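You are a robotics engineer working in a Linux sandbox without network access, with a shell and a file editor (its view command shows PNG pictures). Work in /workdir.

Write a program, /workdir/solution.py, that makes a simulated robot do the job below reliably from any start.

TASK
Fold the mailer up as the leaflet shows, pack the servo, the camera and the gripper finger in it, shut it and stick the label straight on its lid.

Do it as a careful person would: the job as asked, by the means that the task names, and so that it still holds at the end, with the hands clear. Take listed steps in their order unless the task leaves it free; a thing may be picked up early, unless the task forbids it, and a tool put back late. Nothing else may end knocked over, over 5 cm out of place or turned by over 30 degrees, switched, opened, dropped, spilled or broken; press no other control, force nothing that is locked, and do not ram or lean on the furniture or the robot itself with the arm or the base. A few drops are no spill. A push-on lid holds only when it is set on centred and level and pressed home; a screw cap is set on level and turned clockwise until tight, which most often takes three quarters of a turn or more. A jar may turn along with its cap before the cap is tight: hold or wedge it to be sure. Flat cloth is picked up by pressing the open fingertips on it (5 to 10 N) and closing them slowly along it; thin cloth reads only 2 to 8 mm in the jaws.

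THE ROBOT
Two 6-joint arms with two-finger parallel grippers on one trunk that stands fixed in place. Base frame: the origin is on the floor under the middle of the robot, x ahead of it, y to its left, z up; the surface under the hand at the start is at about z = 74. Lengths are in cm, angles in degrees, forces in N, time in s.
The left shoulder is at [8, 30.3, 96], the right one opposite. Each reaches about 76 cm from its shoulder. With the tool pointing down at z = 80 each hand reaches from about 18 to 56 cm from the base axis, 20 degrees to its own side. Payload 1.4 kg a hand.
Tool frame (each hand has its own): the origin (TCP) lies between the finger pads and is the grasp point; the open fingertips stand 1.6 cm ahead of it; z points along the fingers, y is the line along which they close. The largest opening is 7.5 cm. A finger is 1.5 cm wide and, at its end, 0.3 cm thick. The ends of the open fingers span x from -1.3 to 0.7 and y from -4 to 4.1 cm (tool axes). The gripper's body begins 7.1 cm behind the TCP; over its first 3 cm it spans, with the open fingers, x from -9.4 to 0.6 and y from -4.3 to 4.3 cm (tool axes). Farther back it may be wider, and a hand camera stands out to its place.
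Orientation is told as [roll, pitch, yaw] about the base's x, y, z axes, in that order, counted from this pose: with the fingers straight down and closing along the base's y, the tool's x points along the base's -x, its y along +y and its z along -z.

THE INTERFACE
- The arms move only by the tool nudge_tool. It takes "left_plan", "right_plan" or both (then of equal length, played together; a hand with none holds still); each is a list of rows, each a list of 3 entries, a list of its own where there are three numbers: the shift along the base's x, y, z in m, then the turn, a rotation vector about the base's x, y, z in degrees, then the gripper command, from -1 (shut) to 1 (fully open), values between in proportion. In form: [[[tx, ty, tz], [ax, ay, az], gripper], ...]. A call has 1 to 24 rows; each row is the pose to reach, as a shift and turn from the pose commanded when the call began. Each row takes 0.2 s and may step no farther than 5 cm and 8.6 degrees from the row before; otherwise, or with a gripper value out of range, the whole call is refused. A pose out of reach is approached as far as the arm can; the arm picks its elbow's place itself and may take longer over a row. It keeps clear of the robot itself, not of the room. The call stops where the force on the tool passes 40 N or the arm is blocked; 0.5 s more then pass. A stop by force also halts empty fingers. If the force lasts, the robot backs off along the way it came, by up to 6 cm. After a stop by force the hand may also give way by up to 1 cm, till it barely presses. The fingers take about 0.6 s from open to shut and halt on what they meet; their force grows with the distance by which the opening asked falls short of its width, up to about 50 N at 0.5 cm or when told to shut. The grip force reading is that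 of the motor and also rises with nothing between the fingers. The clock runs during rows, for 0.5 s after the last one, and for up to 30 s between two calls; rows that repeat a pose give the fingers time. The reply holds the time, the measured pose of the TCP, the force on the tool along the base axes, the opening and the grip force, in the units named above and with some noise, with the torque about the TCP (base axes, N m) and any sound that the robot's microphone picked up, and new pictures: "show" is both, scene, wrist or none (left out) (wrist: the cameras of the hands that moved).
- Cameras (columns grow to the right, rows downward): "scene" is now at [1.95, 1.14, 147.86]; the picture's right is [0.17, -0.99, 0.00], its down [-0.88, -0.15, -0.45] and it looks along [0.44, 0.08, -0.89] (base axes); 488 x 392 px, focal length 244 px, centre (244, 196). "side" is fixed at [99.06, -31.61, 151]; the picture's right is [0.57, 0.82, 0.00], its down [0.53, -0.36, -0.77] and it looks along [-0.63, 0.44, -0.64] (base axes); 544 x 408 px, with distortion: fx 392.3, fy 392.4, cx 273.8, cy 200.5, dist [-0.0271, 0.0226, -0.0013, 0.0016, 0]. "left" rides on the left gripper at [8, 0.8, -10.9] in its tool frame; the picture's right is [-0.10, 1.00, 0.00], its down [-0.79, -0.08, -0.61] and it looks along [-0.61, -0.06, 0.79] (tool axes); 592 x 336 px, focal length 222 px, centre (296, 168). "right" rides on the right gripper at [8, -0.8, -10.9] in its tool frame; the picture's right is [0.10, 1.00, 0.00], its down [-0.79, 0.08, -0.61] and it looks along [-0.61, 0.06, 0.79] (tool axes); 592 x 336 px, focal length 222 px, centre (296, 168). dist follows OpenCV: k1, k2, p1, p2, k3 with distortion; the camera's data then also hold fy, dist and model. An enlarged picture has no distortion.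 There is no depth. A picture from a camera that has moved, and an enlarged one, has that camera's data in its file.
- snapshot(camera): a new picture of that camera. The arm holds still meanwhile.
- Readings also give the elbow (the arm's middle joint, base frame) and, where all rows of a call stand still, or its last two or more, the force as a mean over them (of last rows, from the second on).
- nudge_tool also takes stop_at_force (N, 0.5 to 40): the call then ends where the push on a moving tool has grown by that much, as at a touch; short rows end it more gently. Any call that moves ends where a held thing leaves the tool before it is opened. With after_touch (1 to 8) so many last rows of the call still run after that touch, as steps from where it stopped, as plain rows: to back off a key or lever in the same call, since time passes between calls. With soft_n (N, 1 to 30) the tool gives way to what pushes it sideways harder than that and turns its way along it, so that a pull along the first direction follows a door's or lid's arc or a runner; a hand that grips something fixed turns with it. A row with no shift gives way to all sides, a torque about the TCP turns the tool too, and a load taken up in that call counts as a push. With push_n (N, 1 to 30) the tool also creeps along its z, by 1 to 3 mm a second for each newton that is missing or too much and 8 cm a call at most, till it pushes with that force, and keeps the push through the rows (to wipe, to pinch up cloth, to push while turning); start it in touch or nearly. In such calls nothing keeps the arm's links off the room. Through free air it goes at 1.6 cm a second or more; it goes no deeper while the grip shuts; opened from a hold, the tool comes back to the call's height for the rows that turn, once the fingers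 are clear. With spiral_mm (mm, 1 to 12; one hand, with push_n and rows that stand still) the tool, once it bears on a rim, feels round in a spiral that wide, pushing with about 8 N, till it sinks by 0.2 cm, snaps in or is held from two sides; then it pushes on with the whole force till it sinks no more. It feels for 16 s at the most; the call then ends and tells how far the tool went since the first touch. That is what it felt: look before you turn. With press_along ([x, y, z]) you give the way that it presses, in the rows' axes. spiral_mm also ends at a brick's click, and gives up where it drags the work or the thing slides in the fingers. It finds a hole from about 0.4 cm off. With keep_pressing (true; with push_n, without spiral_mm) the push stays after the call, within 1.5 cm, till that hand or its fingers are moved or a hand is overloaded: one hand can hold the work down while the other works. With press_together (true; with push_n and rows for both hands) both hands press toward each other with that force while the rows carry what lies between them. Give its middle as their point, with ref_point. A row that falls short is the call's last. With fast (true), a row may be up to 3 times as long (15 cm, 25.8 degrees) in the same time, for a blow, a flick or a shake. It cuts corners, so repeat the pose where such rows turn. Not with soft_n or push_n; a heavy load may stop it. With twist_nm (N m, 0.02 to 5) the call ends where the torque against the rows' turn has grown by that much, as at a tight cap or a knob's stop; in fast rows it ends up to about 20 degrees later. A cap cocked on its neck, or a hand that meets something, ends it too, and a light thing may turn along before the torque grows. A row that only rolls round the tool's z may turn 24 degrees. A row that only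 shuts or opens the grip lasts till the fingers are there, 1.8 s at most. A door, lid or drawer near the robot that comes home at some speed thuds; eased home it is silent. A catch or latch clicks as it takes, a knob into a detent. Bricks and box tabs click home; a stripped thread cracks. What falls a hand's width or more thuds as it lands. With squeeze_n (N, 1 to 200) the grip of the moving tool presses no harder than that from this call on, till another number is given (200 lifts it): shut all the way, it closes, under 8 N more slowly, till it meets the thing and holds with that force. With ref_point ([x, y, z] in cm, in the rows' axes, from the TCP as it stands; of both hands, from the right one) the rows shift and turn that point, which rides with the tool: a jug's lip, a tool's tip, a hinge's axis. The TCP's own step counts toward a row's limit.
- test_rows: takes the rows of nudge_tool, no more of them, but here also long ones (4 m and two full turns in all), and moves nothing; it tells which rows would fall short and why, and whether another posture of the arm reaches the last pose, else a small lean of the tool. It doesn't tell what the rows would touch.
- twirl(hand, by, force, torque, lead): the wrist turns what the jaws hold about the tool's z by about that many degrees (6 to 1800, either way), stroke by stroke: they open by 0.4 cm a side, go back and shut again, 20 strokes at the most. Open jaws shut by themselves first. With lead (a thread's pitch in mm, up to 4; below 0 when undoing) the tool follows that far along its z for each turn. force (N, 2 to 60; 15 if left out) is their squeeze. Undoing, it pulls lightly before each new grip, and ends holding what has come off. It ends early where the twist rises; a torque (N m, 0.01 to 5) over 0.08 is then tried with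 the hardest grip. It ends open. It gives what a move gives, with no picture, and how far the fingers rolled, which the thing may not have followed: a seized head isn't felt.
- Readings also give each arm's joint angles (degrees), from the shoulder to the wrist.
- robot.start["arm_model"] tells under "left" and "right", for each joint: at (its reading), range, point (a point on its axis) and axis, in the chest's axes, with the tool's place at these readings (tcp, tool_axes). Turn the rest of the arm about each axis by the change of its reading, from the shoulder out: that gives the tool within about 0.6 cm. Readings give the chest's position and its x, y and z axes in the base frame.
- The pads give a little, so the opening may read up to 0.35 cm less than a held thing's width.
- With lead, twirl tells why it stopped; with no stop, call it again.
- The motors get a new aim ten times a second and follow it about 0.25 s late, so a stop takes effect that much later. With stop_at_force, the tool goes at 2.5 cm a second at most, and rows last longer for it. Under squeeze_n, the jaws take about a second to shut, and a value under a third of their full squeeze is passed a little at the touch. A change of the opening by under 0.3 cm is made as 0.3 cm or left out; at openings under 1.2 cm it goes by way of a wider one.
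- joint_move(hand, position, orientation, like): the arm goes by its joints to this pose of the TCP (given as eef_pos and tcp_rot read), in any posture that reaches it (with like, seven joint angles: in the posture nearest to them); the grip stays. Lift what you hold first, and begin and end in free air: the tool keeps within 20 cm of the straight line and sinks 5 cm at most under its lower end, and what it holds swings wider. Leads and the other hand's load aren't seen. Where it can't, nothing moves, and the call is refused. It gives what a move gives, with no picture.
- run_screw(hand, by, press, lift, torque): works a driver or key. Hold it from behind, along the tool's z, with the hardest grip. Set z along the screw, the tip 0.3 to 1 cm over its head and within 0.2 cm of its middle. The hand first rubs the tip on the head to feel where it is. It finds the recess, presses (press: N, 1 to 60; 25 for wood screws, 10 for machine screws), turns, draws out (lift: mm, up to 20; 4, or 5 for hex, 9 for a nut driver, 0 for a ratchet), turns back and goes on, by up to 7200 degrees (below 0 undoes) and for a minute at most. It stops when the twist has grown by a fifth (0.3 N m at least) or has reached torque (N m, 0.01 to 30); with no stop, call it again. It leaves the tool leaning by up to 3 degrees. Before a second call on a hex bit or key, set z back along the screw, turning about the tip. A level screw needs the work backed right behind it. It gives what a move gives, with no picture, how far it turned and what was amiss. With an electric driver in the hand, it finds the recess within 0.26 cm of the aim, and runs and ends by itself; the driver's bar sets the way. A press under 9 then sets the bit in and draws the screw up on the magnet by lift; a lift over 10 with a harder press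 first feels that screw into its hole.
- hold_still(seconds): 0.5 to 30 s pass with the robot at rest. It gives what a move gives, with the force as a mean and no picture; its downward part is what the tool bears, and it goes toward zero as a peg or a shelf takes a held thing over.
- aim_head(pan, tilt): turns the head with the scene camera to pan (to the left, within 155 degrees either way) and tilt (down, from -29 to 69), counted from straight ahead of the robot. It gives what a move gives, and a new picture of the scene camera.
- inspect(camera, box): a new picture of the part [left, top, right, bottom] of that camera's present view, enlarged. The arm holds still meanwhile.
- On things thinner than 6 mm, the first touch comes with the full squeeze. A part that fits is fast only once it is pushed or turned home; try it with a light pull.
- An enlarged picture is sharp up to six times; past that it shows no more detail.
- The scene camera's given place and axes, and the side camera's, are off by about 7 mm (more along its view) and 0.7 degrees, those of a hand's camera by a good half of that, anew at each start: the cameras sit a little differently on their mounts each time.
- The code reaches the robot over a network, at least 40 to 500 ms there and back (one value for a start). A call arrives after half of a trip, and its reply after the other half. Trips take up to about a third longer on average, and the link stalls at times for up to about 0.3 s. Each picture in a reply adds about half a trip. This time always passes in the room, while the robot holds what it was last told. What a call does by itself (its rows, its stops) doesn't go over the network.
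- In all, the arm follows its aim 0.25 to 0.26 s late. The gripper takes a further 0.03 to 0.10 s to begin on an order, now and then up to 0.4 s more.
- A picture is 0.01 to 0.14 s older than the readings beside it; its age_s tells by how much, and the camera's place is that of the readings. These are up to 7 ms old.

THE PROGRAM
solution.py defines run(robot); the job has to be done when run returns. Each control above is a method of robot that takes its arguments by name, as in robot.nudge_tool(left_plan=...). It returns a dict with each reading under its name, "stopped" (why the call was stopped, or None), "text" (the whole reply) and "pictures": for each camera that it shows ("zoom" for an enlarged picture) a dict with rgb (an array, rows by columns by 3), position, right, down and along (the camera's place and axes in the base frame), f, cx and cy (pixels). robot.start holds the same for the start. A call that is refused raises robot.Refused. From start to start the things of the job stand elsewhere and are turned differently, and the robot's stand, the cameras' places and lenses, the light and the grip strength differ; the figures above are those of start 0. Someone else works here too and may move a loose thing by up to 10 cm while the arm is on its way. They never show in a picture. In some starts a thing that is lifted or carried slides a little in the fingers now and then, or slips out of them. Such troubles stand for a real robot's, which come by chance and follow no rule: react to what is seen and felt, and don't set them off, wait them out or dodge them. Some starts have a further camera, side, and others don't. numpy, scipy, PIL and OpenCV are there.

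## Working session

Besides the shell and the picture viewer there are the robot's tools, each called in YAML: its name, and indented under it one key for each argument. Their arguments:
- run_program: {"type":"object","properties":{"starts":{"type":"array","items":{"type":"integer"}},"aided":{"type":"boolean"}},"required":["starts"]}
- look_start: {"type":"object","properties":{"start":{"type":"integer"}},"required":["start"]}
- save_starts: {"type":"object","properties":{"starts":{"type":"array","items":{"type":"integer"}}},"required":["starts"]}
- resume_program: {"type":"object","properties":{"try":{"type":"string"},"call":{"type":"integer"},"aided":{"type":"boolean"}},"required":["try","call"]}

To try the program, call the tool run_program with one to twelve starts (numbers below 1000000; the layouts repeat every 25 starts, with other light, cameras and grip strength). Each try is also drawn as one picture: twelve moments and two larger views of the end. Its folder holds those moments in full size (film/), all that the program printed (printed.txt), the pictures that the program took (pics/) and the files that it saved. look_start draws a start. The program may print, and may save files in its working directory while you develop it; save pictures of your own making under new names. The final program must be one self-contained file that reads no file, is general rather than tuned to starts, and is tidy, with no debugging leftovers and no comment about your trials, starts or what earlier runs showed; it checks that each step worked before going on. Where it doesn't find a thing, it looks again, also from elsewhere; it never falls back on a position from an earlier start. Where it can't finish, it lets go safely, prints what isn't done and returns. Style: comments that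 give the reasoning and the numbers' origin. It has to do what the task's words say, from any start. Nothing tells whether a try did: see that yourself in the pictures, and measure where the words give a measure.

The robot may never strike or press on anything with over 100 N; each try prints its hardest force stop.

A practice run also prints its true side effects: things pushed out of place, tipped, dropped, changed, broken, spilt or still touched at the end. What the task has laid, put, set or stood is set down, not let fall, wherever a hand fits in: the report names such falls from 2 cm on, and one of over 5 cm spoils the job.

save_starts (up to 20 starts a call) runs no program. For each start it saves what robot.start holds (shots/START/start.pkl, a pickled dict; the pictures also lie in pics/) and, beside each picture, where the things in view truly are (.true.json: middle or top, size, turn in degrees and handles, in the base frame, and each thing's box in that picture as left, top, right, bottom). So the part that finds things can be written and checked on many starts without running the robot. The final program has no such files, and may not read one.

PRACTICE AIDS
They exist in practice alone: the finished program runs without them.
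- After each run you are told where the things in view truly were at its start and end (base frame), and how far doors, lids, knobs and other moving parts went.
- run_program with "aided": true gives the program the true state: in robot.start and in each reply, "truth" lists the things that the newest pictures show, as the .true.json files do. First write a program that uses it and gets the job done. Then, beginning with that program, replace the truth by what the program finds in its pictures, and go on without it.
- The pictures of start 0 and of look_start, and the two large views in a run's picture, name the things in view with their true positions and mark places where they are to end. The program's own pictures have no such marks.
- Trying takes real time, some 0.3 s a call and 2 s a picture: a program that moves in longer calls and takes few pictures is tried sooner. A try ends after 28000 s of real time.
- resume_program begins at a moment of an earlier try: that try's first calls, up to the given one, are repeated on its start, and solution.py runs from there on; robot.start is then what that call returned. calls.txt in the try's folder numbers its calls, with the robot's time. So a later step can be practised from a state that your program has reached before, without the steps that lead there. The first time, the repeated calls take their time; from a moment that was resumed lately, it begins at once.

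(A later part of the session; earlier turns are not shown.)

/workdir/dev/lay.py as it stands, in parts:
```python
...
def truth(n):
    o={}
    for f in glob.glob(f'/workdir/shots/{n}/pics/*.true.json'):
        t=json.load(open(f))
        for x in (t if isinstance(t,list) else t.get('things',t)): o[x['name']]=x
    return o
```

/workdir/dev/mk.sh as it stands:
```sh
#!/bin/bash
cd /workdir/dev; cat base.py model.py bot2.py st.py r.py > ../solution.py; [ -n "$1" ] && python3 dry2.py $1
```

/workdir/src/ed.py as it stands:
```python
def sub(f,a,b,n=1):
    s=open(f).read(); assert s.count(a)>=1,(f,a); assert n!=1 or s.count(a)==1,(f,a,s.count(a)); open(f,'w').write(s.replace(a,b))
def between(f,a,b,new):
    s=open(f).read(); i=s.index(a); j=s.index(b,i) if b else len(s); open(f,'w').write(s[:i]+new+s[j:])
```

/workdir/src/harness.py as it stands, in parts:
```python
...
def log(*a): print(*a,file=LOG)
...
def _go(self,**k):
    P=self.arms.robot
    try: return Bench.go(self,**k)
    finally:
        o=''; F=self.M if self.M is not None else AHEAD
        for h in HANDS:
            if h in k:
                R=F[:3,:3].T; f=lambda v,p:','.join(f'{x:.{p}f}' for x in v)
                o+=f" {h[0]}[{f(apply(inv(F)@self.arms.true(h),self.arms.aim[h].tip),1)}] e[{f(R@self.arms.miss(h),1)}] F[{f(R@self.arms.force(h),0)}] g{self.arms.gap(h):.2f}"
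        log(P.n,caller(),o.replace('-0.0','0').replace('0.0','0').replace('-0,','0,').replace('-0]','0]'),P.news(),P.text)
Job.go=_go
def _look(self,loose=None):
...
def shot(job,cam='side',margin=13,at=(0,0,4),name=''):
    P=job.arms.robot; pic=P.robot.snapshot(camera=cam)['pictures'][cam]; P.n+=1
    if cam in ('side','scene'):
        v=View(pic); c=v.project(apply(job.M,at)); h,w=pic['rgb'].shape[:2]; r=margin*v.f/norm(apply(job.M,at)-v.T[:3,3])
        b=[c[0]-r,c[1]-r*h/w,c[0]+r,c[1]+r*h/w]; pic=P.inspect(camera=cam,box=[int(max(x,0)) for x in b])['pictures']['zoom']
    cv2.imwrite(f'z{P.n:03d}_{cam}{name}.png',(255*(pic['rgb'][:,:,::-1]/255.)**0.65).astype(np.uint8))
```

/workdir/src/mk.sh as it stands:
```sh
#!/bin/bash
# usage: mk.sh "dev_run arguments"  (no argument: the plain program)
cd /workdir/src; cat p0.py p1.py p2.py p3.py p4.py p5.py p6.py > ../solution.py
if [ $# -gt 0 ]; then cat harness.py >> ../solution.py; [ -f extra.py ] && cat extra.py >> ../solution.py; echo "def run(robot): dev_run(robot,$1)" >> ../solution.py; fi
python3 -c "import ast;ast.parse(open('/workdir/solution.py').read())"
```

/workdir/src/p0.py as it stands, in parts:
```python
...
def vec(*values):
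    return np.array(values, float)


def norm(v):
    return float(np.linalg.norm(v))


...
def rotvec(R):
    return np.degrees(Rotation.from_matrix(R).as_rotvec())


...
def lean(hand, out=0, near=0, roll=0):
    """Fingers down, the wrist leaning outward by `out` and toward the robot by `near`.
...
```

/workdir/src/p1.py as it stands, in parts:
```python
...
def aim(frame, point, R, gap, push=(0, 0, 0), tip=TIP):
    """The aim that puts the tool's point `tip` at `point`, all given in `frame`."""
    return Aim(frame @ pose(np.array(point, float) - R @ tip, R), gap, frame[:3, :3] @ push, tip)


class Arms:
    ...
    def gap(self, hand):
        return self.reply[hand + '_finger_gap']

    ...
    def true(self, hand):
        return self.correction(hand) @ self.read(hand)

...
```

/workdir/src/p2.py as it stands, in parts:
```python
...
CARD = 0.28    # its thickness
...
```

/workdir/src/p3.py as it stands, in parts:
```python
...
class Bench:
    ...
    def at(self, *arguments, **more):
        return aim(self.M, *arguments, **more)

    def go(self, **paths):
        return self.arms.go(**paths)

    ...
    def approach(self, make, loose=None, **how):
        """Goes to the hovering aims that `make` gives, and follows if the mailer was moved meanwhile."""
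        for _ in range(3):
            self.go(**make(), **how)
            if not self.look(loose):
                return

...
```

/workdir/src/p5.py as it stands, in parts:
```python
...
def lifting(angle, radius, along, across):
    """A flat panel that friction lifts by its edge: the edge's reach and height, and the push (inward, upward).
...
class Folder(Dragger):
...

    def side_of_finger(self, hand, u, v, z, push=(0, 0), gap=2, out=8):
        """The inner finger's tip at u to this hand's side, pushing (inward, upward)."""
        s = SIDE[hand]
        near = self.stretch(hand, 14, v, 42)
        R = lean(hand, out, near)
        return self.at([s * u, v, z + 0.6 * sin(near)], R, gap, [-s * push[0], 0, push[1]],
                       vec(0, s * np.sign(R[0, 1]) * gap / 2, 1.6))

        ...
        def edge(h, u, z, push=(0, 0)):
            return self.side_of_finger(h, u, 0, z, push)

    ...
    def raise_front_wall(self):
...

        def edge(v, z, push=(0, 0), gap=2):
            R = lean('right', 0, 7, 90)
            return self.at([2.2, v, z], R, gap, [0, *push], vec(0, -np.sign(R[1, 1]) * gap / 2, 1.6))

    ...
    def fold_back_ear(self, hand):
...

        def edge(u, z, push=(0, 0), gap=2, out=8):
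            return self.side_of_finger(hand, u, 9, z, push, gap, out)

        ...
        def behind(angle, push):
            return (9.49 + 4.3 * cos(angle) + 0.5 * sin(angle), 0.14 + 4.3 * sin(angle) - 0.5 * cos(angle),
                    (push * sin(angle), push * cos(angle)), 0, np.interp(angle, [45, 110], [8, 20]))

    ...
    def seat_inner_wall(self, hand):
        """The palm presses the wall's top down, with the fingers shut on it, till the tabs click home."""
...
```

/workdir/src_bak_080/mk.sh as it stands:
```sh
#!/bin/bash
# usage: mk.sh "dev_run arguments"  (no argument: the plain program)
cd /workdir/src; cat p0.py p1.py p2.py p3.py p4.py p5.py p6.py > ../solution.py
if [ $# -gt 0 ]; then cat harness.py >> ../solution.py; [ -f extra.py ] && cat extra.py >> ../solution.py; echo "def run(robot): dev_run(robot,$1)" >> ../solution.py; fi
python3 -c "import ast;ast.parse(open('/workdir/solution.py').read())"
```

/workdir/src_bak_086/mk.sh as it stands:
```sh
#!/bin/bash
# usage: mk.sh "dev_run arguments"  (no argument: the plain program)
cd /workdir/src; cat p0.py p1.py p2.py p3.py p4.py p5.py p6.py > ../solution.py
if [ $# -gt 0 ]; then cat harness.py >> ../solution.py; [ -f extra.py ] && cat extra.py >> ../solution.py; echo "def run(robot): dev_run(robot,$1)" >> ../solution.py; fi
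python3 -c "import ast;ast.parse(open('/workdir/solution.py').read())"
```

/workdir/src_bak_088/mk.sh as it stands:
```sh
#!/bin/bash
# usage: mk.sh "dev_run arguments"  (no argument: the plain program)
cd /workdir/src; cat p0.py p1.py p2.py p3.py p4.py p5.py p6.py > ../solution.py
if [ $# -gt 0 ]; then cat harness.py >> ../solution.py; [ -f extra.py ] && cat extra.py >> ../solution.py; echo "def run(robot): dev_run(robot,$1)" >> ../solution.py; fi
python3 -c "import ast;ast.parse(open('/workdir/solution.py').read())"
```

resume_program:
  try: "088_start165"
  call: 199
  aided: true

```text
start 165: the program crashed; ended at 407 s after 0 calls; force stops 0; side effects: spares box left back ear is still touched; spares box right side is still touched; spares box right inner is still touched; picture: runs/089_start165/film.png
truly, at the start (base frame, cm): mailer middle [37.6, -10.2, 74.1], turned -112.0 degrees; servo middle [30.5, 35.8, 74.9], turned 7.0 degrees; mailer inside top [38.0, -10.3, 74.3], turned -112.0 degrees; camera middle [55.5, 6.6, 74.9], turned 122.0 degrees; gripper finger middle [49.5, 23.2, 74.9], turned 36.0 degrees; label middle [57.3, -42.2, 81.5], turned -78.0 degrees; mailer left front ear middle [33.3, 4.7, 74.1], turned to -0.0 degrees (shut 90.0, open 0.0); mailer front wall middle [28.7, -6.7, 74.1], turned to 0.0 degrees (shut 90.0, open 0.0); mailer right front ear middle [24.3, -18.1, 74.1], turned to -0.0 degrees (shut 90.0, open 0.0); mailer right outer wall middle [32.7, -22.5, 74.1], turned to 0.0 degrees (shut 90.0, open 0.0); mailer right wall top middle [31.3, -26.0, 74.1], turned to 0.0 degrees (shut 90.0, open 0.0); mailer left wall top middle [43.8, 5.6, 74.1], turned to 0.0 degrees (shut 90.0, open 0.0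); mailer left inner wall middle [45.2, 9.0, 74.1], turned to 0.0 degrees (shut 90.0, open 0.0); mailer left outer wall middle [42.5, 2.1, 74.1], turned to 0.0 degrees (shut 90.0, open 0.0); mailer back wall middle [46.5, -13.7, 74.1], turned to -0.0 degrees (shut 90.0, open 0.0); mailer right inner wall middle [30.0, -29.4, 74.1], turned to 0.0 degrees (shut 90.0, open 0.0)
truly, at the end (base frame, cm): mailer middle [38.9, -1.5, 74.1], turned -92.0 degrees; servo middle [30.5, 35.8, 74.9], turned 7.0 degrees; mailer inside top [39.3, -1.5, 74.3], turned -92.0 degrees; camera middle [42.4, 31.9, 74.9], turned -180.0 degrees; gripper finger middle [50.2, 25.6, 74.9], turned -1.0 degrees; label middle [57.3, -42.2, 81.5], turned -78.0 degrees; mailer left back ear middle [42.7, 7.8, 77.5], turned to 92.4 degrees (shut 90.0, open 0.0); mailer right back ear middle [42.0, -11.1, 77.5], turned to 90.4 degrees (shut 90.0, open 0.0); mailer right inner wall middle [38.7, -9.6, 78.4], turned to 119.3 degrees (shut 90.0, open 0.0); mailer right outer wall middle [38.6, -11.3, 77.6], turned to 90.0 degrees (shut 90.0, open 0.0); mailer right wall top middle [38.6, -11.1, 81.2], turned to 37.4 degrees (shut 90.0, open 0.0); mailer left outer wall middle [39.4, 11.8, 74.2], turned to 0.6 degrees (shut 90.0, open 0.0); mailer left front ear middle [35.1, 8.1, 78.0], turned to 92.0 degrees (shut 90.0, open 0.0); mailer right front ear middle [34.4, -10.8, 78.0], turned to 89.6 degrees (shut 90.0, open 0.0); mailer left wall top middle [39.6, 15.5, 74.2], turned to 0.9 degrees (shut 90.0, open 0.0); mailer right lid wing middle [44.9, -12.9, 87.0], turned to 0.1 degrees (shut 90.0, open 0.0)
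truly, parts that move: mailer left front ear turns from 90 (shut) to 0 (open) degrees: -0 at the start, -15.6 to 172 on the way, 92 at the end; mailer front wall turns from 90 (shut) to 0 (open) degrees: 0 at the start, 0 to 142.5 on the way, 75.6 at the end; mailer right front ear turns from 90 (shut) to 0 (open) degrees: -0 at the start, -15.6 to 172 on the way, 89.6 at the end; mailer right outer wall turns from 90 (shut) to 0 (open) degrees: 0 at the start, -0.1 to 90.4 on the way, 90 at the end; mailer right wall top turns from 90 (shut) to 0 (open) degrees: 0 at the start, -1.8 to 37.4 on the way, 37.4 at the end; mailer left wall top turns from 90 (shut) to 0 (open) degrees: 0 at the start, -1.1 to 11.8 on the way, 0.9 at the end; mailer left inner wall turns from 90 (shut) to 0 (open) degrees: 0 at the start, 0 to 75.5 on the way, 35.7 at the end; mailer left outer wall turns from 90 (shut) to 0 (open) degrees: 0 at the start, -0.1 to 3.1 on the way, 0.6 at the end
Traceback (most recent call last):
  File "solution.py", line 2250, in run
    def run(robot): dev_run(robot,resume=[('088_start165',(9,3),'seat_right'),('088_start158',(10,3),'seat_left'),('088_start161',(7,0),None,9),('088_start166',(4,0),None,5)],tries=1)
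                    ~~~~~~~^^^^^^^^^^^^^^^^^^^^^^^^^^^^^^^^^^^^^^^^^^^^^^^^^^^^^^^^^^^^^^^^^^^^^^^^^^^^^^^^^^^^^^^^^^^^^^^^^^^^^^^^^^^^^^^^^^^^^^^^^^^^^^^^^^^^^^^^^^^^^^^^^^^^^^^^^^^^
  File "solution.py", line 2200, in dev_run
    resume=min(resume,key=off); log('RESUME',resume,off(resume))
                                ~~~^^^^^^^^^^^^^^^^^^^^^^^^^^^^^
  File "solution.py", line 2121, in log
    def log(*a): print(*a,file=LOG)
                 ~~~~~^^^^^^^^^^^^^
TypeError: print() got an unexpected keyword argument 'file'
```

resume_program:
  try: "088_start161"
  call: 184
  aided: true

```text
start 161: the program crashed; ended at 358 s after 0 calls; force stops 0; side effects: none; picture: runs/090_start161/film.png
truly, at the start (base frame, cm): mailer middle [33.0, -9.2, 74.1], turned -96.0 degrees; servo middle [38.5, 22.0, 74.9], turned 145.0 degrees; mailer inside top [33.4, -9.2, 74.3], turned -96.0 degrees; camera middle [47.9, 11.9, 74.9], turned 33.0 degrees; gripper finger middle [20.4, 11.2, 74.9], turned -14.0 degrees; label middle [37.0, -49.2, 81.5], turned -83.0 degrees; mailer left wall top middle [34.8, 7.7, 74.1], turned to 0.0 degrees (shut 90.0, open 0.0); mailer left inner wall middle [35.1, 11.4, 74.1], turned to 0.0 degrees (shut 90.0, open 0.0); mailer left outer wall middle [34.4, 4.0, 74.1], turned to 0.0 degrees (shut 90.0, open 0.0); mailer left front ear middle [24.9, 4.0, 74.1], turned to -0.0 degrees (shut 90.0, open 0.0); mailer left back ear middle [43.7, 2.0, 74.1], turned to 0.0 degrees (shut 90.0, open 0.0); mailer right outer wall middle [31.7, -22.4, 74.1], turned to 0.0 degrees (shut 90.0, open 0.0); mailer right front ear middle [22.4, -20.4, 74.1], turned to -0.0 degrees (shut 90.0, open 0.0); mailer front wall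 middle [23.6, -8.2, 74.1], turned to 0.0 degrees (shut 90.0, open 0.0); mailer right wall top middle [31.3, -26.1, 74.1], turned to 0.0 degrees (shut 90.0, open 0.0); mailer right back ear middle [41.2, -22.3, 74.1], turned to 0.0 degrees (shut 90.0, open 0.0)
truly, at the end (base frame, cm): mailer middle [39.1, -4.1, 74.1], turned -92.0 degrees; servo middle [40.6, 30.1, 74.9], turned 180.0 degrees; mailer inside top [39.5, -4.2, 74.3], turned -92.0 degrees; camera middle [52.6, 21.8, 74.9], turned -1.0 degrees; gripper finger middle [37.0, 38.7, 74.9], turned 13.0 degrees; label middle [37.0, -49.2, 81.5], turned -83.0 degrees; mailer right front ear middle [34.4, -13.3, 78.0], turned to 92.1 degrees (shut 90.0, open 0.0); mailer left front ear middle [35.2, 5.4, 78.0], turned to 93.2 degrees (shut 90.0, open 0.0); mailer front wall middle [32.1, -3.8, 77.4], turned to 75.8 degrees (shut 90.0, open 0.0); mailer left inner wall middle [39.9, 15.8, 76.2], turned to 36.6 degrees (shut 90.0, open 0.0); mailer left wall top middle [39.8, 12.8, 74.2], turned to 0.9 degrees (shut 90.0, open 0.0); mailer left outer wall middle [39.6, 9.1, 74.2], turned to 0.0 degrees (shut 90.0, open 0.0); mailer right outer wall middle [38.5, -17.4, 74.2], turned to 0.1 degrees (shut 90.0, open 0.0); mailer right wall top middle [38.3, -21.1, 74.2], turned to 0.9 degrees (shut 90.0, open 0.0); mailer right inner wall middle [38.2, -24.1, 76.2], turned to 35.8 degrees (shut 90.0, open 0.0); mailer left back ear middle [49.0, 7.7, 74.2], turned to 0.2 degrees (shut 90.0, open 0.0)
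truly, parts that move: mailer left wall top turns from 90 (shut) to 0 (open) degrees: 0 at the start, -1.4 to 12.4 on the way, 0.9 at the end; mailer left inner wall turns from 90 (shut) to 0 (open) degrees: 0 at the start, 0 to 78.5 on the way, 36.6 at the end; mailer left outer wall turns from 90 (shut) to 0 (open) degrees: 0 at the start, -0.1 to 0.7 on the way, 0 at the end; mailer left front ear turns from 90 (shut) to 0 (open) degrees: -0 at the start, -15.3 to 172 on the way, 93.2 at the end; mailer left back ear turns from 90 (shut) to 0 (open) degrees: 0 at the start, 0 to 0.2 on the way, 0.2 at the end; mailer right outer wall turns from 90 (shut) to 0 (open) degrees: 0 at the start, -0.1 to 5.3 on the way, 0.1 at the end; mailer right front ear turns from 90 (shut) to 0 (open) degrees: -0 at the start, -15.3 to 172 on the way, 92.1 at the end; mailer front wall turns from 90 (shut) to 0 (open) degrees: 0 at the start, 0 to 142.4 on the way, 75.8 at the end
Traceback (most recent call last):
  File "solution.py", line 2250, in run
    def run(robot): dev_run(robot,resume=[('088_start165',(9,3),'seat_right'),('088_start158',(10,3),'seat_left'),('088_start161',(7,0),None,9),('088_start166',(4,0),None,5)],tries=1)
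                    ~~~~~~~^^^^^^^^^^^^^^^^^^^^^^^^^^^^^^^^^^^^^^^^^^^^^^^^^^^^^^^^^^^^^^^^^^^^^^^^^^^^^^^^^^^^^^^^^^^^^^^^^^^^^^^^^^^^^^^^^^^^^^^^^^^^^^^^^^^^^^^^^^^^^^^^^^^^^^^^^^^^
  File "solution.py", line 2200, in dev_run
    resume=min(resume,key=off); log('RESUME',resume,off(resume))
                                ~~~^^^^^^^^^^^^^^^^^^^^^^^^^^^^^
  File "solution.py", line 2121, in log
    def log(*a): print(*a,file=LOG)
                 ~~~~~^^^^^^^^^^^^^
TypeError: print() got an unexpected keyword argument 'file'
```

resume_program:
  try: "088_start166"
  call: 98
  aided: true

```text
start 166: the program crashed; ended at 182 s after 0 calls; force stops 0; side effects: none; picture: runs/091_start166/film.png
truly, at the start (base frame, cm): mailer middle [47.6, -10.9, 74.1], turned -113.0 degrees; servo middle [41.4, 41.0, 74.9], turned 12.0 degrees; mailer inside top [48.0, -11.1, 74.3], turned -113.0 degrees; camera middle [39.4, 15.8, 74.9], turned 131.0 degrees; gripper finger middle [53.7, 34.1, 74.9], turned -50.0 degrees; label middle [56.3, -36.9, 81.5], turned -120.0 degrees; mailer right inner wall middle [39.7, -30.0, 74.1], turned to 0.0 degrees (shut 90.0, open 0.0); mailer right wall top middle [41.1, -26.6, 74.1], turned to 0.0 degrees (shut 90.0, open 0.0); mailer left front ear middle [43.6, 4.0, 74.1], turned to -0.0 degrees (shut 90.0, open 0.0); mailer right outer wall middle [42.5, -23.1, 74.1], turned to 0.0 degrees (shut 90.0, open 0.0); mailer right front ear middle [34.2, -18.6, 74.1], turned to -0.0 degrees (shut 90.0, open 0.0); mailer right back ear middle [51.6, -25.8, 74.1], turned to 0.0 degrees (shut 90.0, open 0.0); mailer front wall middle [38.8, -7.3, 74.1], turned to 0.0 degrees (shut 90.0, open 0.0); label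 feeder middle [60.0, -39.0, 77.7], turned -120.0 degrees; mailer left wall top middle [54.1, 4.8, 74.1], turned to 0.0 degrees (shut 90.0, open 0.0); mailer left inner wall middle [55.6, 8.2, 74.1], turned to 0.0 degrees (shut 90.0, open 0.0)
truly, at the end (base frame, cm): mailer middle [46.0, 1.9, 74.2], turned -91.0 degrees; servo middle [41.4, 41.0, 74.9], turned 12.0 degrees; mailer inside top [46.4, 1.9, 74.3], turned -91.0 degrees; camera middle [35.5, 33.7, 74.9], turned -150.0 degrees; gripper finger middle [53.7, 34.1, 74.9], turned -50.0 degrees; label middle [56.3, -36.9, 81.5], turned -120.0 degrees; mailer right inner wall middle [45.8, -17.4, 77.1], turned to 50.5 degrees (shut 90.0, open 0.0); mailer right wall top middle [45.8, -15.1, 74.3], turned to 1.3 degrees (shut 90.0, open 0.0); mailer left outer wall middle [46.2, 15.1, 74.2], turned to 0.5 degrees (shut 90.0, open 0.0); mailer front wall middle [36.5, 2.0, 74.2], turned to 0.1 degrees (shut 90.0, open 0.0); mailer back wall middle [55.6, 1.8, 74.2], turned to -0.0 degrees (shut 90.0, open 0.0); mailer right outer wall middle [45.9, -11.4, 74.2], turned to 1.5 degrees (shut 90.0, open 0.0); mailer left front ear middle [36.7, 14.2, 74.2], turned to 0.0 degrees (shut 90.0, open 0.0); mailer left wall top middle [46.2, 18.9, 74.2], turned to 1.2 degrees (shut 90.0, open 0.0); mailer left back ear middle [55.6, 14.0, 74.2], turned to 0.2 degrees (shut 90.0, open 0.0); mailer left inner wall middle [46.2, 21.8, 76.4], turned to 37.5 degrees (shut 90.0, open 0.0)
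truly, parts that move: mailer right inner wall turns from 90 (shut) to 0 (open) degrees: 0 at the start, 0 to 102.3 on the way, 50.5 at the end; mailer right wall top turns from 90 (shut) to 0 (open) degrees: 0 at the start, 0 to 11.1 on the way, 1.3 at the end; mailer left front ear turns from 90 (shut) to 0 (open) degrees: -0 at the start, -0 to 0.2 on the way, 0 at the end; mailer right outer wall turns from 90 (shut) to 0 (open) degrees: 0 at the start, -0.1 to 11.3 on the way, 1.5 at the end; mailer right front ear turns from 90 (shut) to 0 (open) degrees: -0 at the start, -0 to 0.1 on the way, 0 at the end; mailer right back ear turns from 90 (shut) to 0 (open) degrees: 0 at the start, 0 to 0.1 on the way, 0.1 at the end; mailer front wall turns from 90 (shut) to 0 (open) degrees: 0 at the start, 0 to 0.1 on the way, 0.1 at the end; mailer left wall top turns from 90 (shut) to 0 (open) degrees: 0 at the start, -1.8 to 11.7 on the way, 1.2 at the end
Traceback (most recent call last):
  File "solution.py", line 2250, in run
    def run(robot): dev_run(robot,resume=[('088_start165',(9,3),'seat_right'),('088_start158',(10,3),'seat_left'),('088_start161',(7,0),None,9),('088_start166',(4,0),None,5)],tries=1)
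                    ~~~~~~~^^^^^^^^^^^^^^^^^^^^^^^^^^^^^^^^^^^^^^^^^^^^^^^^^^^^^^^^^^^^^^^^^^^^^^^^^^^^^^^^^^^^^^^^^^^^^^^^^^^^^^^^^^^^^^^^^^^^^^^^^^^^^^^^^^^^^^^^^^^^^^^^^^^^^^^^^^^^
  File "solution.py", line 2200, in dev_run
    resume=min(resume,key=off); log('RESUME',resume,off(resume))
                                ~~~^^^^^^^^^^^^^^^^^^^^^^^^^^^^^
  File "solution.py", line 2121, in log
    def log(*a): print(*a,file=LOG)
                 ~~~~~^^^^^^^^^^^^^
TypeError: print() got an unexpected keyword argument 'file'
```

```bash
cd /workdir; for d in $(ls -dt runs/* | head -3); do echo "## $d"; cut -c1-175 $d/log.txt; done
```

```text
## runs/091_start166
## runs/090_start161
## runs/089_start165
```

```bash
cd /workdir/src; sed -i "s/^def log(\*a): print(\*a,file=LOG)/def log(*a): LOG.write(' '.join(map(str,a))+'\\\\n')/" harness.py; grep -n "^def log" harness.py; ./mk.sh "resume=[('088_start165',(9,3),'seat_right'),('088_start158',(10,3),'seat_left'),('088_start161',(7,0),None,9),('088_start166',(4,0),None,5)],tries=1"; cd /tmp; python3 -c "
import runpy; g=runpy.run_path('/workdir/solution.py'); g['print']('x',1)"; cat /tmp/log.txt
```

```text
7:def log(*a): LOG.write(' '.join(map(str,a))+'\n')
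x 1
PRINT x 1
```

resume_program:
  try: "088_start166"
  call: 98
  aided: true

```text
start 166: the program ran to its end; ended at 242 s after 22 calls; force stops 0; side effects: none; picture: runs/092_start166/film.png
truly, at the start (base frame, cm): mailer middle [47.6, -10.9, 74.1], turned -113.0 degrees; servo middle [41.4, 41.0, 74.9], turned 12.0 degrees; mailer inside top [48.0, -11.1, 74.3], turned -113.0 degrees; camera middle [39.4, 15.8, 74.9], turned 131.0 degrees; gripper finger middle [53.7, 34.1, 74.9], turned -50.0 degrees; label middle [56.3, -36.9, 81.5], turned -120.0 degrees; mailer right inner wall middle [39.7, -30.0, 74.1], turned to 0.0 degrees (shut 90.0, open 0.0); mailer right wall top middle [41.1, -26.6, 74.1], turned to 0.0 degrees (shut 90.0, open 0.0); mailer left front ear middle [43.6, 4.0, 74.1], turned to -0.0 degrees (shut 90.0, open 0.0); mailer right outer wall middle [42.5, -23.1, 74.1], turned to 0.0 degrees (shut 90.0, open 0.0); mailer right front ear middle [34.2, -18.6, 74.1], turned to -0.0 degrees (shut 90.0, open 0.0); mailer right back ear middle [51.6, -25.8, 74.1], turned to 0.0 degrees (shut 90.0, open 0.0); mailer front wall middle [38.8, -7.3, 74.1], turned to 0.0 degrees (shut 90.0, open 0.0); label feeder middle [60.0, -39.0, 77.7], turned -120.0 degrees; mailer left wall top middle [54.1, 4.8, 74.1], turned to 0.0 degrees (shut 90.0, open 0.0); mailer left inner wall middle [55.6, 8.2, 74.1], turned to 0.0 degrees (shut 90.0, open 0.0)
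truly, at the end (base frame, cm): mailer middle [47.2, 1.8, 74.1], turned -84.0 degrees; servo middle [41.4, 41.0, 74.9], turned 12.0 degrees; mailer inside top [47.6, 1.9, 74.3], turned -84.0 degrees; camera middle [35.5, 33.7, 74.9], turned -150.0 degrees; gripper finger middle [53.7, 34.1, 74.9], turned -50.0 degrees; label middle [56.3, -36.9, 81.5], turned -120.0 degrees; mailer left outer wall middle [45.8, 15.0, 74.2], turned to 0.4 degrees (shut 90.0, open 0.0); mailer back wall middle [56.7, 2.8, 74.1], turned to 0.0 degrees (shut 90.0, open 0.0); mailer right front ear middle [39.1, -11.4, 74.2], turned to 0.3 degrees (shut 90.0, open 0.0); mailer left back ear middle [55.2, 15.0, 74.2], turned to 0.4 degrees (shut 90.0, open 0.0); mailer front wall middle [37.7, 0.8, 74.2], turned to 0.1 degrees (shut 90.0, open 0.0); mailer left wall top middle [45.4, 18.7, 74.2], turned to 0.4 degrees (shut 90.0, open 0.0); mailer left front ear middle [36.5, 13.0, 74.2], turned to 0.3 degrees (shut 90.0, open 0.0); mailer left inner wall middle [45.0, 21.7, 76.2], turned to 36.0 degrees (shut 90.0, open 0.0); mailer right outer wall middle [48.6, -11.3, 74.2], turned to 0.9 degrees (shut 90.0, open 0.0); mailer right inner wall middle [49.2, -17.5, 76.8], turned to 48.7 degrees (shut 90.0, open 0.0)
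truly, parts that move: mailer right inner wall turns from 90 (shut) to 0 (open) degrees: 0 at the start, 0 to 50.5 on the way, 48.7 at the end; mailer right wall top turns from 90 (shut) to 0 (open) degrees: 0 at the start, 0 to 1.3 on the way, 0.5 at the end; mailer left front ear turns from 90 (shut) to 0 (open) degrees: -0 at the start, -0 to 0.3 on the way, 0.3 at the end; mailer right outer wall turns from 90 (shut) to 0 (open) degrees: 0 at the start, 0 to 1.5 on the way, 0.9 at the end; mailer right front ear turns from 90 (shut) to 0 (open) degrees: -0 at the start, -0 to 0.3 on the way, 0.3 at the end; mailer right back ear turns from 90 (shut) to 0 (open) degrees: 0 at the start, 0 to 0.3 on the way, 0.3 at the end; mailer front wall turns from 90 (shut) to 0 (open) degrees: 0 at the start, 0 to 0.1 on the way, 0.1 at the end; mailer left wall top turns from 90 (shut) to 0 (open) degrees: 0 at the start, 0 to 1.2 on the way, 0.4 at the end
STOP Failed('the front stands at only 1 degrees')
```

```bash
cd /workdir; for d in $(ls -dt runs/* | head -1); do echo "## $d"; cut -c1-175 $d/log.txt; done
```

```text
## runs/092_start166
RESUME ('088_start166', (4, 0), None, 5) 0.09999999999999432
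=== 4,0 raising the front wall call 98 t 0 20:08:27
99   l[-3.7,2.9,10.1] e[0.2,-0.1,0.1] F[0,-1,0] g00 r[2.2,-13.0,12.1] e[0,0,0.1] F[2,-2,0] g2.00  MAI(46.0,1.9,0.2,-91) SER(41.4,41.0,0.9,12) CAM(35.5,33.7,0.9,-150) GRI(53.7,
100 LOOK [ 45.5   1.9 -90.6] err [-0.5 -0.   0.4] n 154  {'F': 0}
101   l[-3.9,2.7,1.4] e[0,-0.3,-0.1] F[1,0,0] g00 r[2.3,-14.3,1.2] e[0.1,-0.1,0] F[1,-1,0] g2.00  
102   l[-4.2,2.5,0] e[-0.3,-0.5,-0.3] F[1,0,18] g00  
103   l[-4.2,2.5,0] e[-0.3,-0.5,-0.3] F[1,0,17] g00 r[2.4,-14.5,0.2] e[0.2,-0.3,0.2] F[1,-1,6] g2.00  
104   l[-3.9,1.8,-0.2] e[0,-1.2,-0.5] F[0,8,17] g00 r[2.6,-12.0,0.4] e[0.4,0.8,0.4] F[4,-15,4] g2.11  
105   l[-4.1,1.7,-0.2] e[-0.2,-1.3,-0.5] F[0,5,17] g00 r[1.0,-2.9,6.2] e[-1.2,8.2,1.6] F[-1,0,-2] g2.00  MAI(46.6,1.9,0.1,-88) 
106   l[-4.2,2.3,-0.1] e[-0.4,-0.7,-0.3] F[0,-1,18] g00 r[2.4,-13.9,3.4] e[0.2,0.3,-0.1] F[-1,1,-1] g2.00  
107   l[-4.2,2.3,-0.1] e[-0.3,-0.7,-0.3] F[0,0,18] g00 r[2.4,-14.2,0.3] e[0.2,0,0.3] F[1,-2,8] g2.00  
108   l[-4.1,1.7,-0.2] e[-0.2,-1.3,-0.5] F[0,7,16] g00 r[2.3,-11.4,0.4] e[0.1,1.4,0.4] F[2,-13,5] g2.11  
109   l[-4.2,1.7,-0.2] e[-0.3,-1.3,-0.5] F[-1,7,19] g00 r[0.7,-2.8,6.9] e[-1.5,8.3,2.3] F[1,-1,-1] g2.00  MAI(47.0,1.9,0.1,-85) 
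110   l[-4.3,2.2,0] e[-0.5,-0.8,-0.3] F[-1,1,18] g00 r[2.5,-13.9,3.3] e[0.3,0.3,-0.2] F[-1,1,0] g2.00  
111   l[-4.3,2.2,0] e[-0.5,-0.8,-0.3] F[-1,0,17] g00 r[2.4,-14.2,0.3] e[0.2,0,0.3] F[0,0,7] g2.00  
112   l[-4.2,1.7,-0.2] e[-0.3,-1.3,-0.5] F[-1,8,16] g00 r[2.4,-10.9,0.5] e[0.2,1.9,0.5] F[2,-11,3] g2.10  
113   l[-4.2,1.6,-0.2] e[-0.4,-1.4,-0.5] F[-1,5,17] g00 r[0.6,-2.8,6.7] e[-1.6,8.3,2.1] F[1,0,0] g2.00  
114   l[-4.3,2.2,0] e[-0.5,-0.8,-0.3] F[-1,-1,17] g00 r[2.3,-14.0,3.4] e[0.1,0.2,-0.1] F[-1,1,-1] g2.00  
115   l[-4.3,2.2,0] e[-0.5,-0.8,-0.3] F[0,-1,17] g00 r[2.4,-13.7,0.3] e[0.2,0,0.3] F[0,-1,5] g00  
116   l[-4.3,2.0,-0.1] e[-0.4,-1.0,-0.3] F[-1,1,17] g00 r[1.4,-7.3,5.2] e[-0.8,3.1,1.4] F[0,0,0] g00  
117   l[-4.3,2.0,-0.1] e[-0.4,-1.0,-0.3] F[0,1,16] g00 r[5.5,0,2.4] e[1.0,1.7,-1.1] F[1,-1,1] g00  
118   l[-4.3,2.2,0] e[-0.5,-0.8,-0.3] F[-1,0,18] g00 r[2.6,-8.9,5.1] e[0.1,0,0.1] F[2,-1,1] g00  
119   l[-4.0,2.8,9.9] e[-0.1,-0.2,-0.1] F[0,0,-1] g00 r[8.8,-9.7,12.2] e[-0.2,0.3,0.2] F[-1,0,0] g00  Ri=49 
120 LOOK [ 46.5   1.8 -83.9] err [-0.7  0.   0.1] n 136 moved {'F': 1}
FAILED Failed('the front stands at only 1 degrees')

PRINT STOP Failed('the front stands at only 1 degrees')
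STATE B=0 F=0 Lo=0 Lbe=0 Lt=0 Rfe=0 Li=36 Lfe=0 lid=-0 Ro=1 Rt=0 Rbe=0 Ri=49
```

```bash
cd /workdir/src; cat > /tmp/e2.py <<'E'
import sys; sys.path.insert(0,'/workdir/src')
from ed import *
f='p5.py'
sub(f,'''    def side_of_finger(self, hand, u, v, z, push=(0, 0), gap=2, out=8):
        """The inner finger's tip at u to this hand's side, pushing (inward, upward)."""
''','''    def side_of_finger(self, hand, u, v, z, push=(0, 0), gap=3, out=13):
        """The outer finger's pad at u to this hand's side, pushing (inward, upward).

        The lean keeps the other finger off the card, also when the push bends the hand by some degrees.
        """
''')
sub(f,'''        def edge(v, z, push=(0, 0), gap=2):
            R = lean('right', 0, 7, 90)''','''        def edge(v, z, push=(0, 0), gap=3):
            R = lean('right', 0, 7 + 2.3 * gap, 90)''')
sub(f,'''        def edge(u, z, push=(0, 0), gap=2, out=8):
''','''        def edge(u, z, push=(0, 0), gap=3, out=13):
''')
sub(f,"np.interp(angle, [45, 110], [8, 20])","np.interp(angle, [45, 110], [13, 20])")
f='harness.py'
sub(f,''' g{self.arms.gap(h):.2f}"''',''' g{self.arms.gap(h):.2f}"
                a=R@rotvec(self.arms.true(h)[:3,:3]@self.arms.aim[h].T[:3,:3].T)
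                if norm(a)>3 and norm(self.arms.aim[h].push)>4: o+=f" a[{f(a,0)}]"''')
E
python3 /tmp/e2.py; ./mk.sh "resume=[('088_start165',(9,3),'seat_right'),('088_start158',(10,3),'seat_left'),('088_start161',(7,0),None,9),('088_start166',(4,0),None,5)],tries=1"
```

```text
(no output)
```

resume_program:
  try: "088_start166"
  call: 98
  aided: true

```text
start 166: the program ran to its end; ended at 242 s after 22 calls; force stops 0; side effects: none; picture: runs/093_start166/film.png
truly, at the start (base frame, cm): mailer middle [47.6, -10.9, 74.1], turned -113.0 degrees; servo middle [41.4, 41.0, 74.9], turned 12.0 degrees; mailer inside top [48.0, -11.1, 74.3], turned -113.0 degrees; camera middle [39.4, 15.8, 74.9], turned 131.0 degrees; gripper finger middle [53.7, 34.1, 74.9], turned -50.0 degrees; label middle [56.3, -36.9, 81.5], turned -120.0 degrees; mailer right inner wall middle [39.7, -30.0, 74.1], turned to 0.0 degrees (shut 90.0, open 0.0); mailer right wall top middle [41.1, -26.6, 74.1], turned to 0.0 degrees (shut 90.0, open 0.0); mailer left front ear middle [43.6, 4.0, 74.1], turned to -0.0 degrees (shut 90.0, open 0.0); mailer right outer wall middle [42.5, -23.1, 74.1], turned to 0.0 degrees (shut 90.0, open 0.0); mailer right front ear middle [34.2, -18.6, 74.1], turned to -0.0 degrees (shut 90.0, open 0.0); mailer right back ear middle [51.6, -25.8, 74.1], turned to 0.0 degrees (shut 90.0, open 0.0); mailer front wall middle [38.8, -7.3, 74.1], turned to 0.0 degrees (shut 90.0, open 0.0); label feeder middle [60.0, -39.0, 77.7], turned -120.0 degrees; mailer left wall top middle [54.1, 4.8, 74.1], turned to 0.0 degrees (shut 90.0, open 0.0); mailer left inner wall middle [55.6, 8.2, 74.1], turned to 0.0 degrees (shut 90.0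, open 0.0)
truly, at the end (base frame, cm): mailer middle [46.9, 1.7, 74.1], turned -84.0 degrees; servo middle [41.4, 41.0, 74.9], turned 12.0 degrees; mailer inside top [47.3, 1.8, 74.3], turned -84.0 degrees; camera middle [35.5, 33.7, 74.9], turned -150.0 degrees; gripper finger middle [53.7, 34.1, 74.9], turned -50.0 degrees; label middle [56.3, -36.9, 81.5], turned -120.0 degrees; mailer back wall middle [56.4, 2.8, 74.2], turned to 0.0 degrees (shut 90.0, open 0.0); mailer left outer wall middle [45.4, 14.9, 74.2], turned to 0.4 degrees (shut 90.0, open 0.0); mailer right front ear middle [38.9, -11.5, 74.2], turned to 0.3 degrees (shut 90.0, open 0.0); mailer left back ear middle [54.9, 14.9, 74.2], turned to 0.4 degrees (shut 90.0, open 0.0); mailer front wall middle [37.4, 0.7, 74.2], turned to 0.1 degrees (shut 90.0, open 0.0); mailer left wall top middle [45.0, 18.6, 74.2], turned to 0.5 degrees (shut 90.0, open 0.0); mailer left front ear middle [36.1, 12.8, 74.2], turned to 0.3 degrees (shut 90.0, open 0.0); mailer left inner wall middle [44.6, 21.6, 76.2], turned to 36.1 degrees (shut 90.0, open 0.0); mailer right outer wall middle [48.3, -11.5, 74.2], turned to 0.9 degrees (shut 90.0, open 0.0); mailer right inner wall middle [49.0, -17.6, 76.8], turned to 48.7 degrees (shut 90.0, open 0.0)
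truly, parts that move: mailer right inner wall turns from 90 (shut) to 0 (open) degrees: 0 at the start, 0 to 50.5 on the way, 48.7 at the end; mailer right wall top turns from 90 (shut) to 0 (open) degrees: 0 at the start, 0 to 1.3 on the way, 0.5 at the end; mailer left front ear turns from 90 (shut) to 0 (open) degrees: -0 at the start, -0 to 0.3 on the way, 0.3 at the end; mailer right outer wall turns from 90 (shut) to 0 (open) degrees: 0 at the start, 0 to 1.5 on the way, 0.9 at the end; mailer right front ear turns from 90 (shut) to 0 (open) degrees: -0 at the start, -0 to 0.3 on the way, 0.3 at the end; mailer right back ear turns from 90 (shut) to 0 (open) degrees: 0 at the start, 0 to 0.4 on the way, 0.4 at the end; mailer front wall turns from 90 (shut) to 0 (open) degrees: 0 at the start, 0 to 0.2 on the way, 0.1 at the end; mailer left wall top turns from 90 (shut) to 0 (open) degrees: 0 at the start, 0 to 1.2 on the way, 0.5 at the end
STOP Failed('the front stands at only 1 degrees')
```

resume_program:
  try: "088_start165"
  call: 199
  aided: true

```text
start 165: the program ran to its end; ended at 448 s after 15 calls; force stops 0; side effects: spares box left back ear is still touched; spares box right side is still touched; picture: runs/094_start165/film.png
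truly, at the start (base frame, cm): mailer middle [37.6, -10.2, 74.1], turned -112.0 degrees; servo middle [30.5, 35.8, 74.9], turned 7.0 degrees; mailer inside top [38.0, -10.3, 74.3], turned -112.0 degrees; camera middle [55.5, 6.6, 74.9], turned 122.0 degrees; gripper finger middle [49.5, 23.2, 74.9], turned 36.0 degrees; label middle [57.3, -42.2, 81.5], turned -78.0 degrees; mailer left front ear middle [33.3, 4.7, 74.1], turned to -0.0 degrees (shut 90.0, open 0.0); mailer front wall middle [28.7, -6.7, 74.1], turned to 0.0 degrees (shut 90.0, open 0.0); mailer right front ear middle [24.3, -18.1, 74.1], turned to -0.0 degrees (shut 90.0, open 0.0); mailer right outer wall middle [32.7, -22.5, 74.1], turned to 0.0 degrees (shut 90.0, open 0.0); mailer right wall top middle [31.3, -26.0, 74.1], turned to 0.0 degrees (shut 90.0, open 0.0); mailer left wall top middle [43.8, 5.6, 74.1], turned to 0.0 degrees (shut 90.0, open 0.0); mailer left inner wall middle [45.2, 9.0, 74.1], turned to 0.0 degrees (shut 90.0, open 0.0); mailer left outer wall middle [42.5, 2.1, 74.1], turned to 0.0 degrees (shut 90.0, open 0.0); mailer back wall middle [46.5, -13.7, 74.1], turned to -0.0 degrees (shut 90.0, open 0.0); mailer right inner wall middle [30.0, -29.4, 74.1], turned to 0.0 degrees (shut 90.0, open 0.0)
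truly, at the end (base frame, cm): mailer middle [39.4, -1.7, 74.2], turned -90.0 degrees; servo middle [30.5, 35.8, 74.9], turned 7.0 degrees; mailer inside top [39.8, -1.7, 74.3], turned -90.0 degrees; camera middle [42.4, 31.9, 74.9], turned -180.0 degrees; gripper finger middle [50.2, 25.6, 74.9], turned -1.0 degrees; label middle [57.3, -42.2, 81.5], turned -78.0 degrees; mailer left back ear middle [42.8, 7.8, 77.4], turned to 90.5 degrees (shut 90.0, open 0.0); mailer right outer wall middle [39.4, -11.6, 77.6], turned to 89.6 degrees (shut 90.0, open 0.0); mailer right wall top middle [39.4, -11.2, 81.0], turned to 90.1 degrees (shut 90.0, open 0.0); mailer left front ear middle [35.8, 7.7, 77.5], turned to 91.7 degrees (shut 90.0, open 0.0); mailer left outer wall middle [39.4, 11.5, 74.2], turned to 0.5 degrees (shut 90.0, open 0.0); mailer right front ear middle [35.9, -11.2, 77.5], turned to 89.5 degrees (shut 90.0, open 0.0); mailer left wall top middle [39.4, 15.3, 74.2], turned to 0.9 degrees (shut 90.0, open 0.0); mailer back wall middle [45.5, -1.7, 77.6], turned to 89.9 degrees (shut 90.0, open 0.0); mailer right lid wing middle [45.6, -13.0, 87.0], turned to 0.1 degrees (shut 90.0, open 0.0); mailer left lid wing middle [45.6, 9.5, 87.0], turned to 0.1 degrees (shut 90.0, open 0.0)
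truly, parts that move: mailer left front ear turns from 90 (shut) to 0 (open) degrees: -0 at the start, -0 to 92 on the way, 91.7 at the end; mailer front wall turns from 90 (shut) to 0 (open) degrees: 0 at the start, 0 to 0 on the way, 0 at the end; mailer right front ear turns from 90 (shut) to 0 (open) degrees: -0 at the start, -0 to 90.3 on the way, 89.5 at the end; mailer right outer wall turns from 90 (shut) to 0 (open) degrees: 0 at the start, 0 to 90.4 on the way, 89.6 at the end; mailer right wall top turns from 90 (shut) to 0 (open) degrees: 0 at the start, 0 to 90.1 on the way, 90.1 at the end; mailer left wall top turns from 90 (shut) to 0 (open) degrees: 0 at the start, 0 to 0.9 on the way, 0.9 at the end; mailer left inner wall turns from 90 (shut) to 0 (open) degrees: 0 at the start, 0 to 0 on the way, 0 at the end; mailer left outer wall turns from 90 (shut) to 0 (open) degrees: 0 at the start, 0 to 0.6 on the way, 0.5 at the end
```

```bash
cd /workdir; for d in $(ls -dt runs/* | head -2); do echo "## $d"; cut -c1-165 $d/log.txt; done
```

```text
## runs/094_start165
RESUME ('088_start165', (9, 3), 'seat_right') 0.0
=== special 20:14:07
--- seat_inner_wall right
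200   r[9.0,-3.2,8.4] e[-0.5,0,1.1] F[4,-10,20] g2.05  MAI(39.3,-1.6,0.1,-90) SER(30.5,35.8,0.9,7) CAM(42.4,31.9,0.9,-180) GRI(50.2,25.6,0.9,-1) LAB(57.3,-42.2,7.5,-
201   r[9.0,-3.0,7.9] e[-0.5,0.2,0.6] F[1,-2,15] g2.33  Ri=112 Rt=47 
202   r[9.3,-3.3,7.3] e[-0.2,-0.1,0.1] F[1,-4,27] g2.00  Rt=52 
203   r[9.3,-2.7,7.8] e[-0.2,0.5,0.5] F[0,1,15] g0.95  Ri=119 Rt=60 
204   r[9.2,-2.6,7.9] e[-0.3,0.6,0.6] F[1,-1,8] g0.90  
205   r[9.6,-3.1,7.2] e[0.1,0.1,0] F[0,1,23] g0.95  Ri=116 Rt=64 
206   r[9.4,-2.6,7.7] e[-0.1,0.6,0.4] F[0,1,13] g0.95  Ri=110 Rt=70 
207   r[9.2,-2.5,7.9] e[-0.3,0.7,0.6] F[0,0,6] g0.95  
208   r[9.6,-2.9,7.2] e[0.1,0.3,0] F[1,1,23] g0.95  Ri=108 Rt=73 
209   r[9.4,-2.6,7.6] e[-0.1,0.6,0.3] F[1,2,13] g0.97  Ri=100 Rt=81 heard: click, click
210   r[9.2,-2.4,7.8] e[-0.3,0.8,0.5] F[1,1,4] g0.95  
211   r[9.5,-2.9,7.2] e[0,0.3,0] F[0,1,23] g0.97  
212   r[9.3,-2.6,7.5] e[-0.2,0.6,0.2] F[0,2,12] g0.97  Ri=90 Rt=90 
213   r[9.4,-2.9,7.2] e[-0.1,0.3,0] F[0,2,24] g1.27  
214   r[8.9,-2.6,7.9] e[-0.6,0.6,0.4] F[-1,1,-2] g2.48  
=== end 20:16:18
## runs/093_start166
RESUME ('088_start166', (4, 0), None, 5) 0.09999999999999432
=== 4,0 raising the front wall call 98 t 0 20:11:34
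99   l[-3.7,2.9,10.1] e[0.2,-0.1,0.1] F[-1,-2,0] g00 r[2.2,-12.9,12.1] e[0,0.1,0.1] F[1,-2,0] g3.01  MAI(46.0,1.9,0.2,-91) SER(41.4,41.0,0.9,12) CAM(35.5,33.7,0.9,-1
100 LOOK [ 45.4   1.8 -90.6] err [-0.6 -0.1  0.4] n 141  {'F': 0}
101   l[-3.9,2.8,1.5] e[0,-0.2,0] F[1,0,0] g00 r[2.3,-14.3,1.1] e[0.1,-0.1,-0.1] F[0,-1,0] g3.01  
102   l[-4.2,2.6,0] e[-0.3,-0.4,-0.3] F[0,1,19] g00  
103   l[-4.1,2.6,0] e[-0.3,-0.4,-0.3] F[0,0,17] g00 r[2.4,-14.4,0.3] e[0.2,-0.2,0.3] F[1,0,6] g2.99  
104   l[-3.9,1.9,-0.2] e[0,-1.1,-0.5] F[1,9,17] g00 r[2.4,-12.1,0.5] e[0.2,0.7,0.5] F[2,-14,4] g3.10  
105   l[-4.1,1.7,-0.2] e[-0.3,-1.3,-0.5] F[0,6,17] g00 r[0.9,-3.6,6.9] e[-1.3,7.5,2.3] F[2,-1,-1] g3.01 a[15,4,-2]  MAI(46.4,1.9,0.1,-88) 
106   l[-4.3,2.3,0] e[-0.4,-0.7,-0.3] F[0,-2,18] g00 r[2.3,-13.9,3.4] e[0.1,0.3,-0.1] F[-3,2,0] g3.01  
107   l[-4.2,2.3,0] e[-0.4,-0.7,-0.3] F[-1,-2,17] g00 r[2.5,-14.3,0.3] e[0.3,-0.1,0.3] F[0,0,8] g2.99  
108   l[-4.1,1.8,-0.2] e[-0.3,-1.2,-0.5] F[-1,7,17] g00 r[2.5,-11.6,0.5] e[0.3,1.2,0.5] F[2,-13,7] g3.10  
109   l[-4.2,1.6,-0.2] e[-0.3,-1.4,-0.5] F[-2,6,17] g00 r[0.9,-3.6,6.9] e[-1.3,7.5,2.3] F[1,-1,0] g3.01 a[16,4,-2]  MAI(46.5,1.9,0.1,-86) 
110   l[-4.3,2.2,0] e[-0.4,-0.8,-0.3] F[0,0,19] g00 r[2.4,-13.9,3.4] e[0.2,0.3,-0.1] F[-2,2,0] g3.01  
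111   l[-4.3,2.2,0] e[-0.4,-0.8,-0.3] F[0,1,17] g00 r[2.4,-14.3,0.3] e[0.2,-0.1,0.3] F[1,0,6] g2.99  
112   l[-4.2,1.6,-0.2] e[-0.3,-1.4,-0.5] F[0,5,16] g00 r[2.4,-11.5,0.5] e[0.2,1.3,0.5] F[-1,-11,4] g3.10  
113   l[-4.2,1.6,-0.1] e[-0.4,-1.4,-0.4] F[0,5,16] g00 a[-3,1,0] r[1.0,-3.7,6.4] e[-1.2,7.4,1.8] F[-1,1,-1] g3.01 a[15,4,-2]  MAI(46.8,1.8,0.1,-84) 
114   l[-4.4,2.0,0] e[-0.5,-1.0,-0.3] F[-1,0,18] g00 r[2.3,-14.0,3.4] e[0.1,0.2,-0.1] F[1,-1,0] g3.01  
115   l[-4.4,2.0,0] e[-0.5,-1.0,-0.3] F[0,0,17] g00 r[2.3,-13.8,0.3] e[0.1,-0.1,0.3] F[0,-2,5] g00  
116   l[-4.3,1.9,0] e[-0.5,-1.1,-0.3] F[-2,1,17] g00 r[1.5,-7.5,4.9] e[-0.7,2.9,1.1] F[0,-1,0] g00 a[6,1,0]  
117   l[-4.3,1.9,0] e[-0.4,-1.1,-0.3] F[-1,2,18] g00 r[5.5,0,2.3] e[1.0,1.6,-1.2] F[0,-1,0] g00 a[3,-2,-1]  
118   l[-4.4,2.0,0] e[-0.5,-1.0,-0.3] F[0,0,18] g00 r[2.5,-8.9,5.1] e[0.1,0,0.1] F[3,-3,1] g00  
119   l[-3.9,2.9,9.8] e[-0.1,-0.1,-0.2] F[0,0,0] g00 r[8.8,-9.8,12.2] e[-0.2,0.2,0.2] F[-1,1,0] g00  Ri=49 
120 LOOK [ 46.2   1.7 -83.7] err [-0.7 -0.   0.3] n 138 moved {'F': 1}
FAILED Failed('the front stands at only 1 degrees')

PRINT STOP Failed('the front stands at only 1 degrees')
STATE B=0 F=0 Lo=0 Lbe=0 Lt=0 Rfe=0 Li=36 Lfe=0 lid=0 Ro=1 Lw=0 Rt=0 Rbe=0 Ri=49
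```

```bash
cd /workdir/src; cat > extra.py <<'E'
def seat_right(job): job.seat_inner_wall('right')
def seat_left(job): job.seat_inner_wall('left')
def near_shot(job,name):
    P=job.arms.robot; pic=P.inspect(camera='right',box=[236,150,356,218])['pictures']['zoom']
    cv2.imwrite(f'z_{name}.png',(255*(pic['rgb'][:,:,::-1]/255.)**0.6).astype(np.uint8))
def front(self):
    def holder(z=CARD, push=0): return self.holder('left', 2.5 + 0.25 * far, 3, z, push)
    def edge(v, z, push=(0, 0), gap=3):
        R = lean('right', 0, 7 + 2.3 * gap, 90)
        return self.at([2.2, v, z], R, gap, [0, *push], vec(0, -np.sign(R[1, 1]) * gap / 2, 1.6))
    def arc(angle):
        reach, z, push = lifting(angle, 6.65, 14, 5)
        return edge(-6.15 - reach, z, push)
    def against(path, **how): self.against('right', path, holder(push=17), 0.57, **how)
    loose, far = {'front': (0, 90)}, max(0, self.M[0, 3] - 40)
    log('edge',self.edge)
    self.approach(lambda: dict(left=[holder(10)], right=[edge(-13, 12)]), loose)
    self.go(left=holder(1.5), right=[edge(-14.2, 8), edge(-14.2, 1.2)])
    self.go(left=[holder(push=2), holder(push=17)], step=0.5, ramp=3)
    against([edge(-14.2, 1.2), edge(-14.2, 0, (0, -3))], step=0.5)
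    shot(self,'right',name='a'); near_shot(self,'a')
    against([edge(-13, 0, (2, -3))], step=0.5, ramp=1.5)
    against([edge(-12.8, 0, (7, -4))], step=0.5, ramp=1.5)
    against([edge(-12.8, 0, (14, -4))], step=0.5, ramp=1.5)
    near_shot(self,'b')
    against([edge(-12.8, 0, (14, -2))], step=0.5, ramp=1.5)
    for a in (0,2,4,6,9,12):
        against([arc(a)], step=0.5)
        log('F',self.arms.robot.truth['mailer front wall']['now'])
        if a in (2,6): near_shot(self,f'c{a}')
E
./mk.sh "resume=[('088_start166',(4,0),'front',5)],tries=1"
```

```text
(no output)
```

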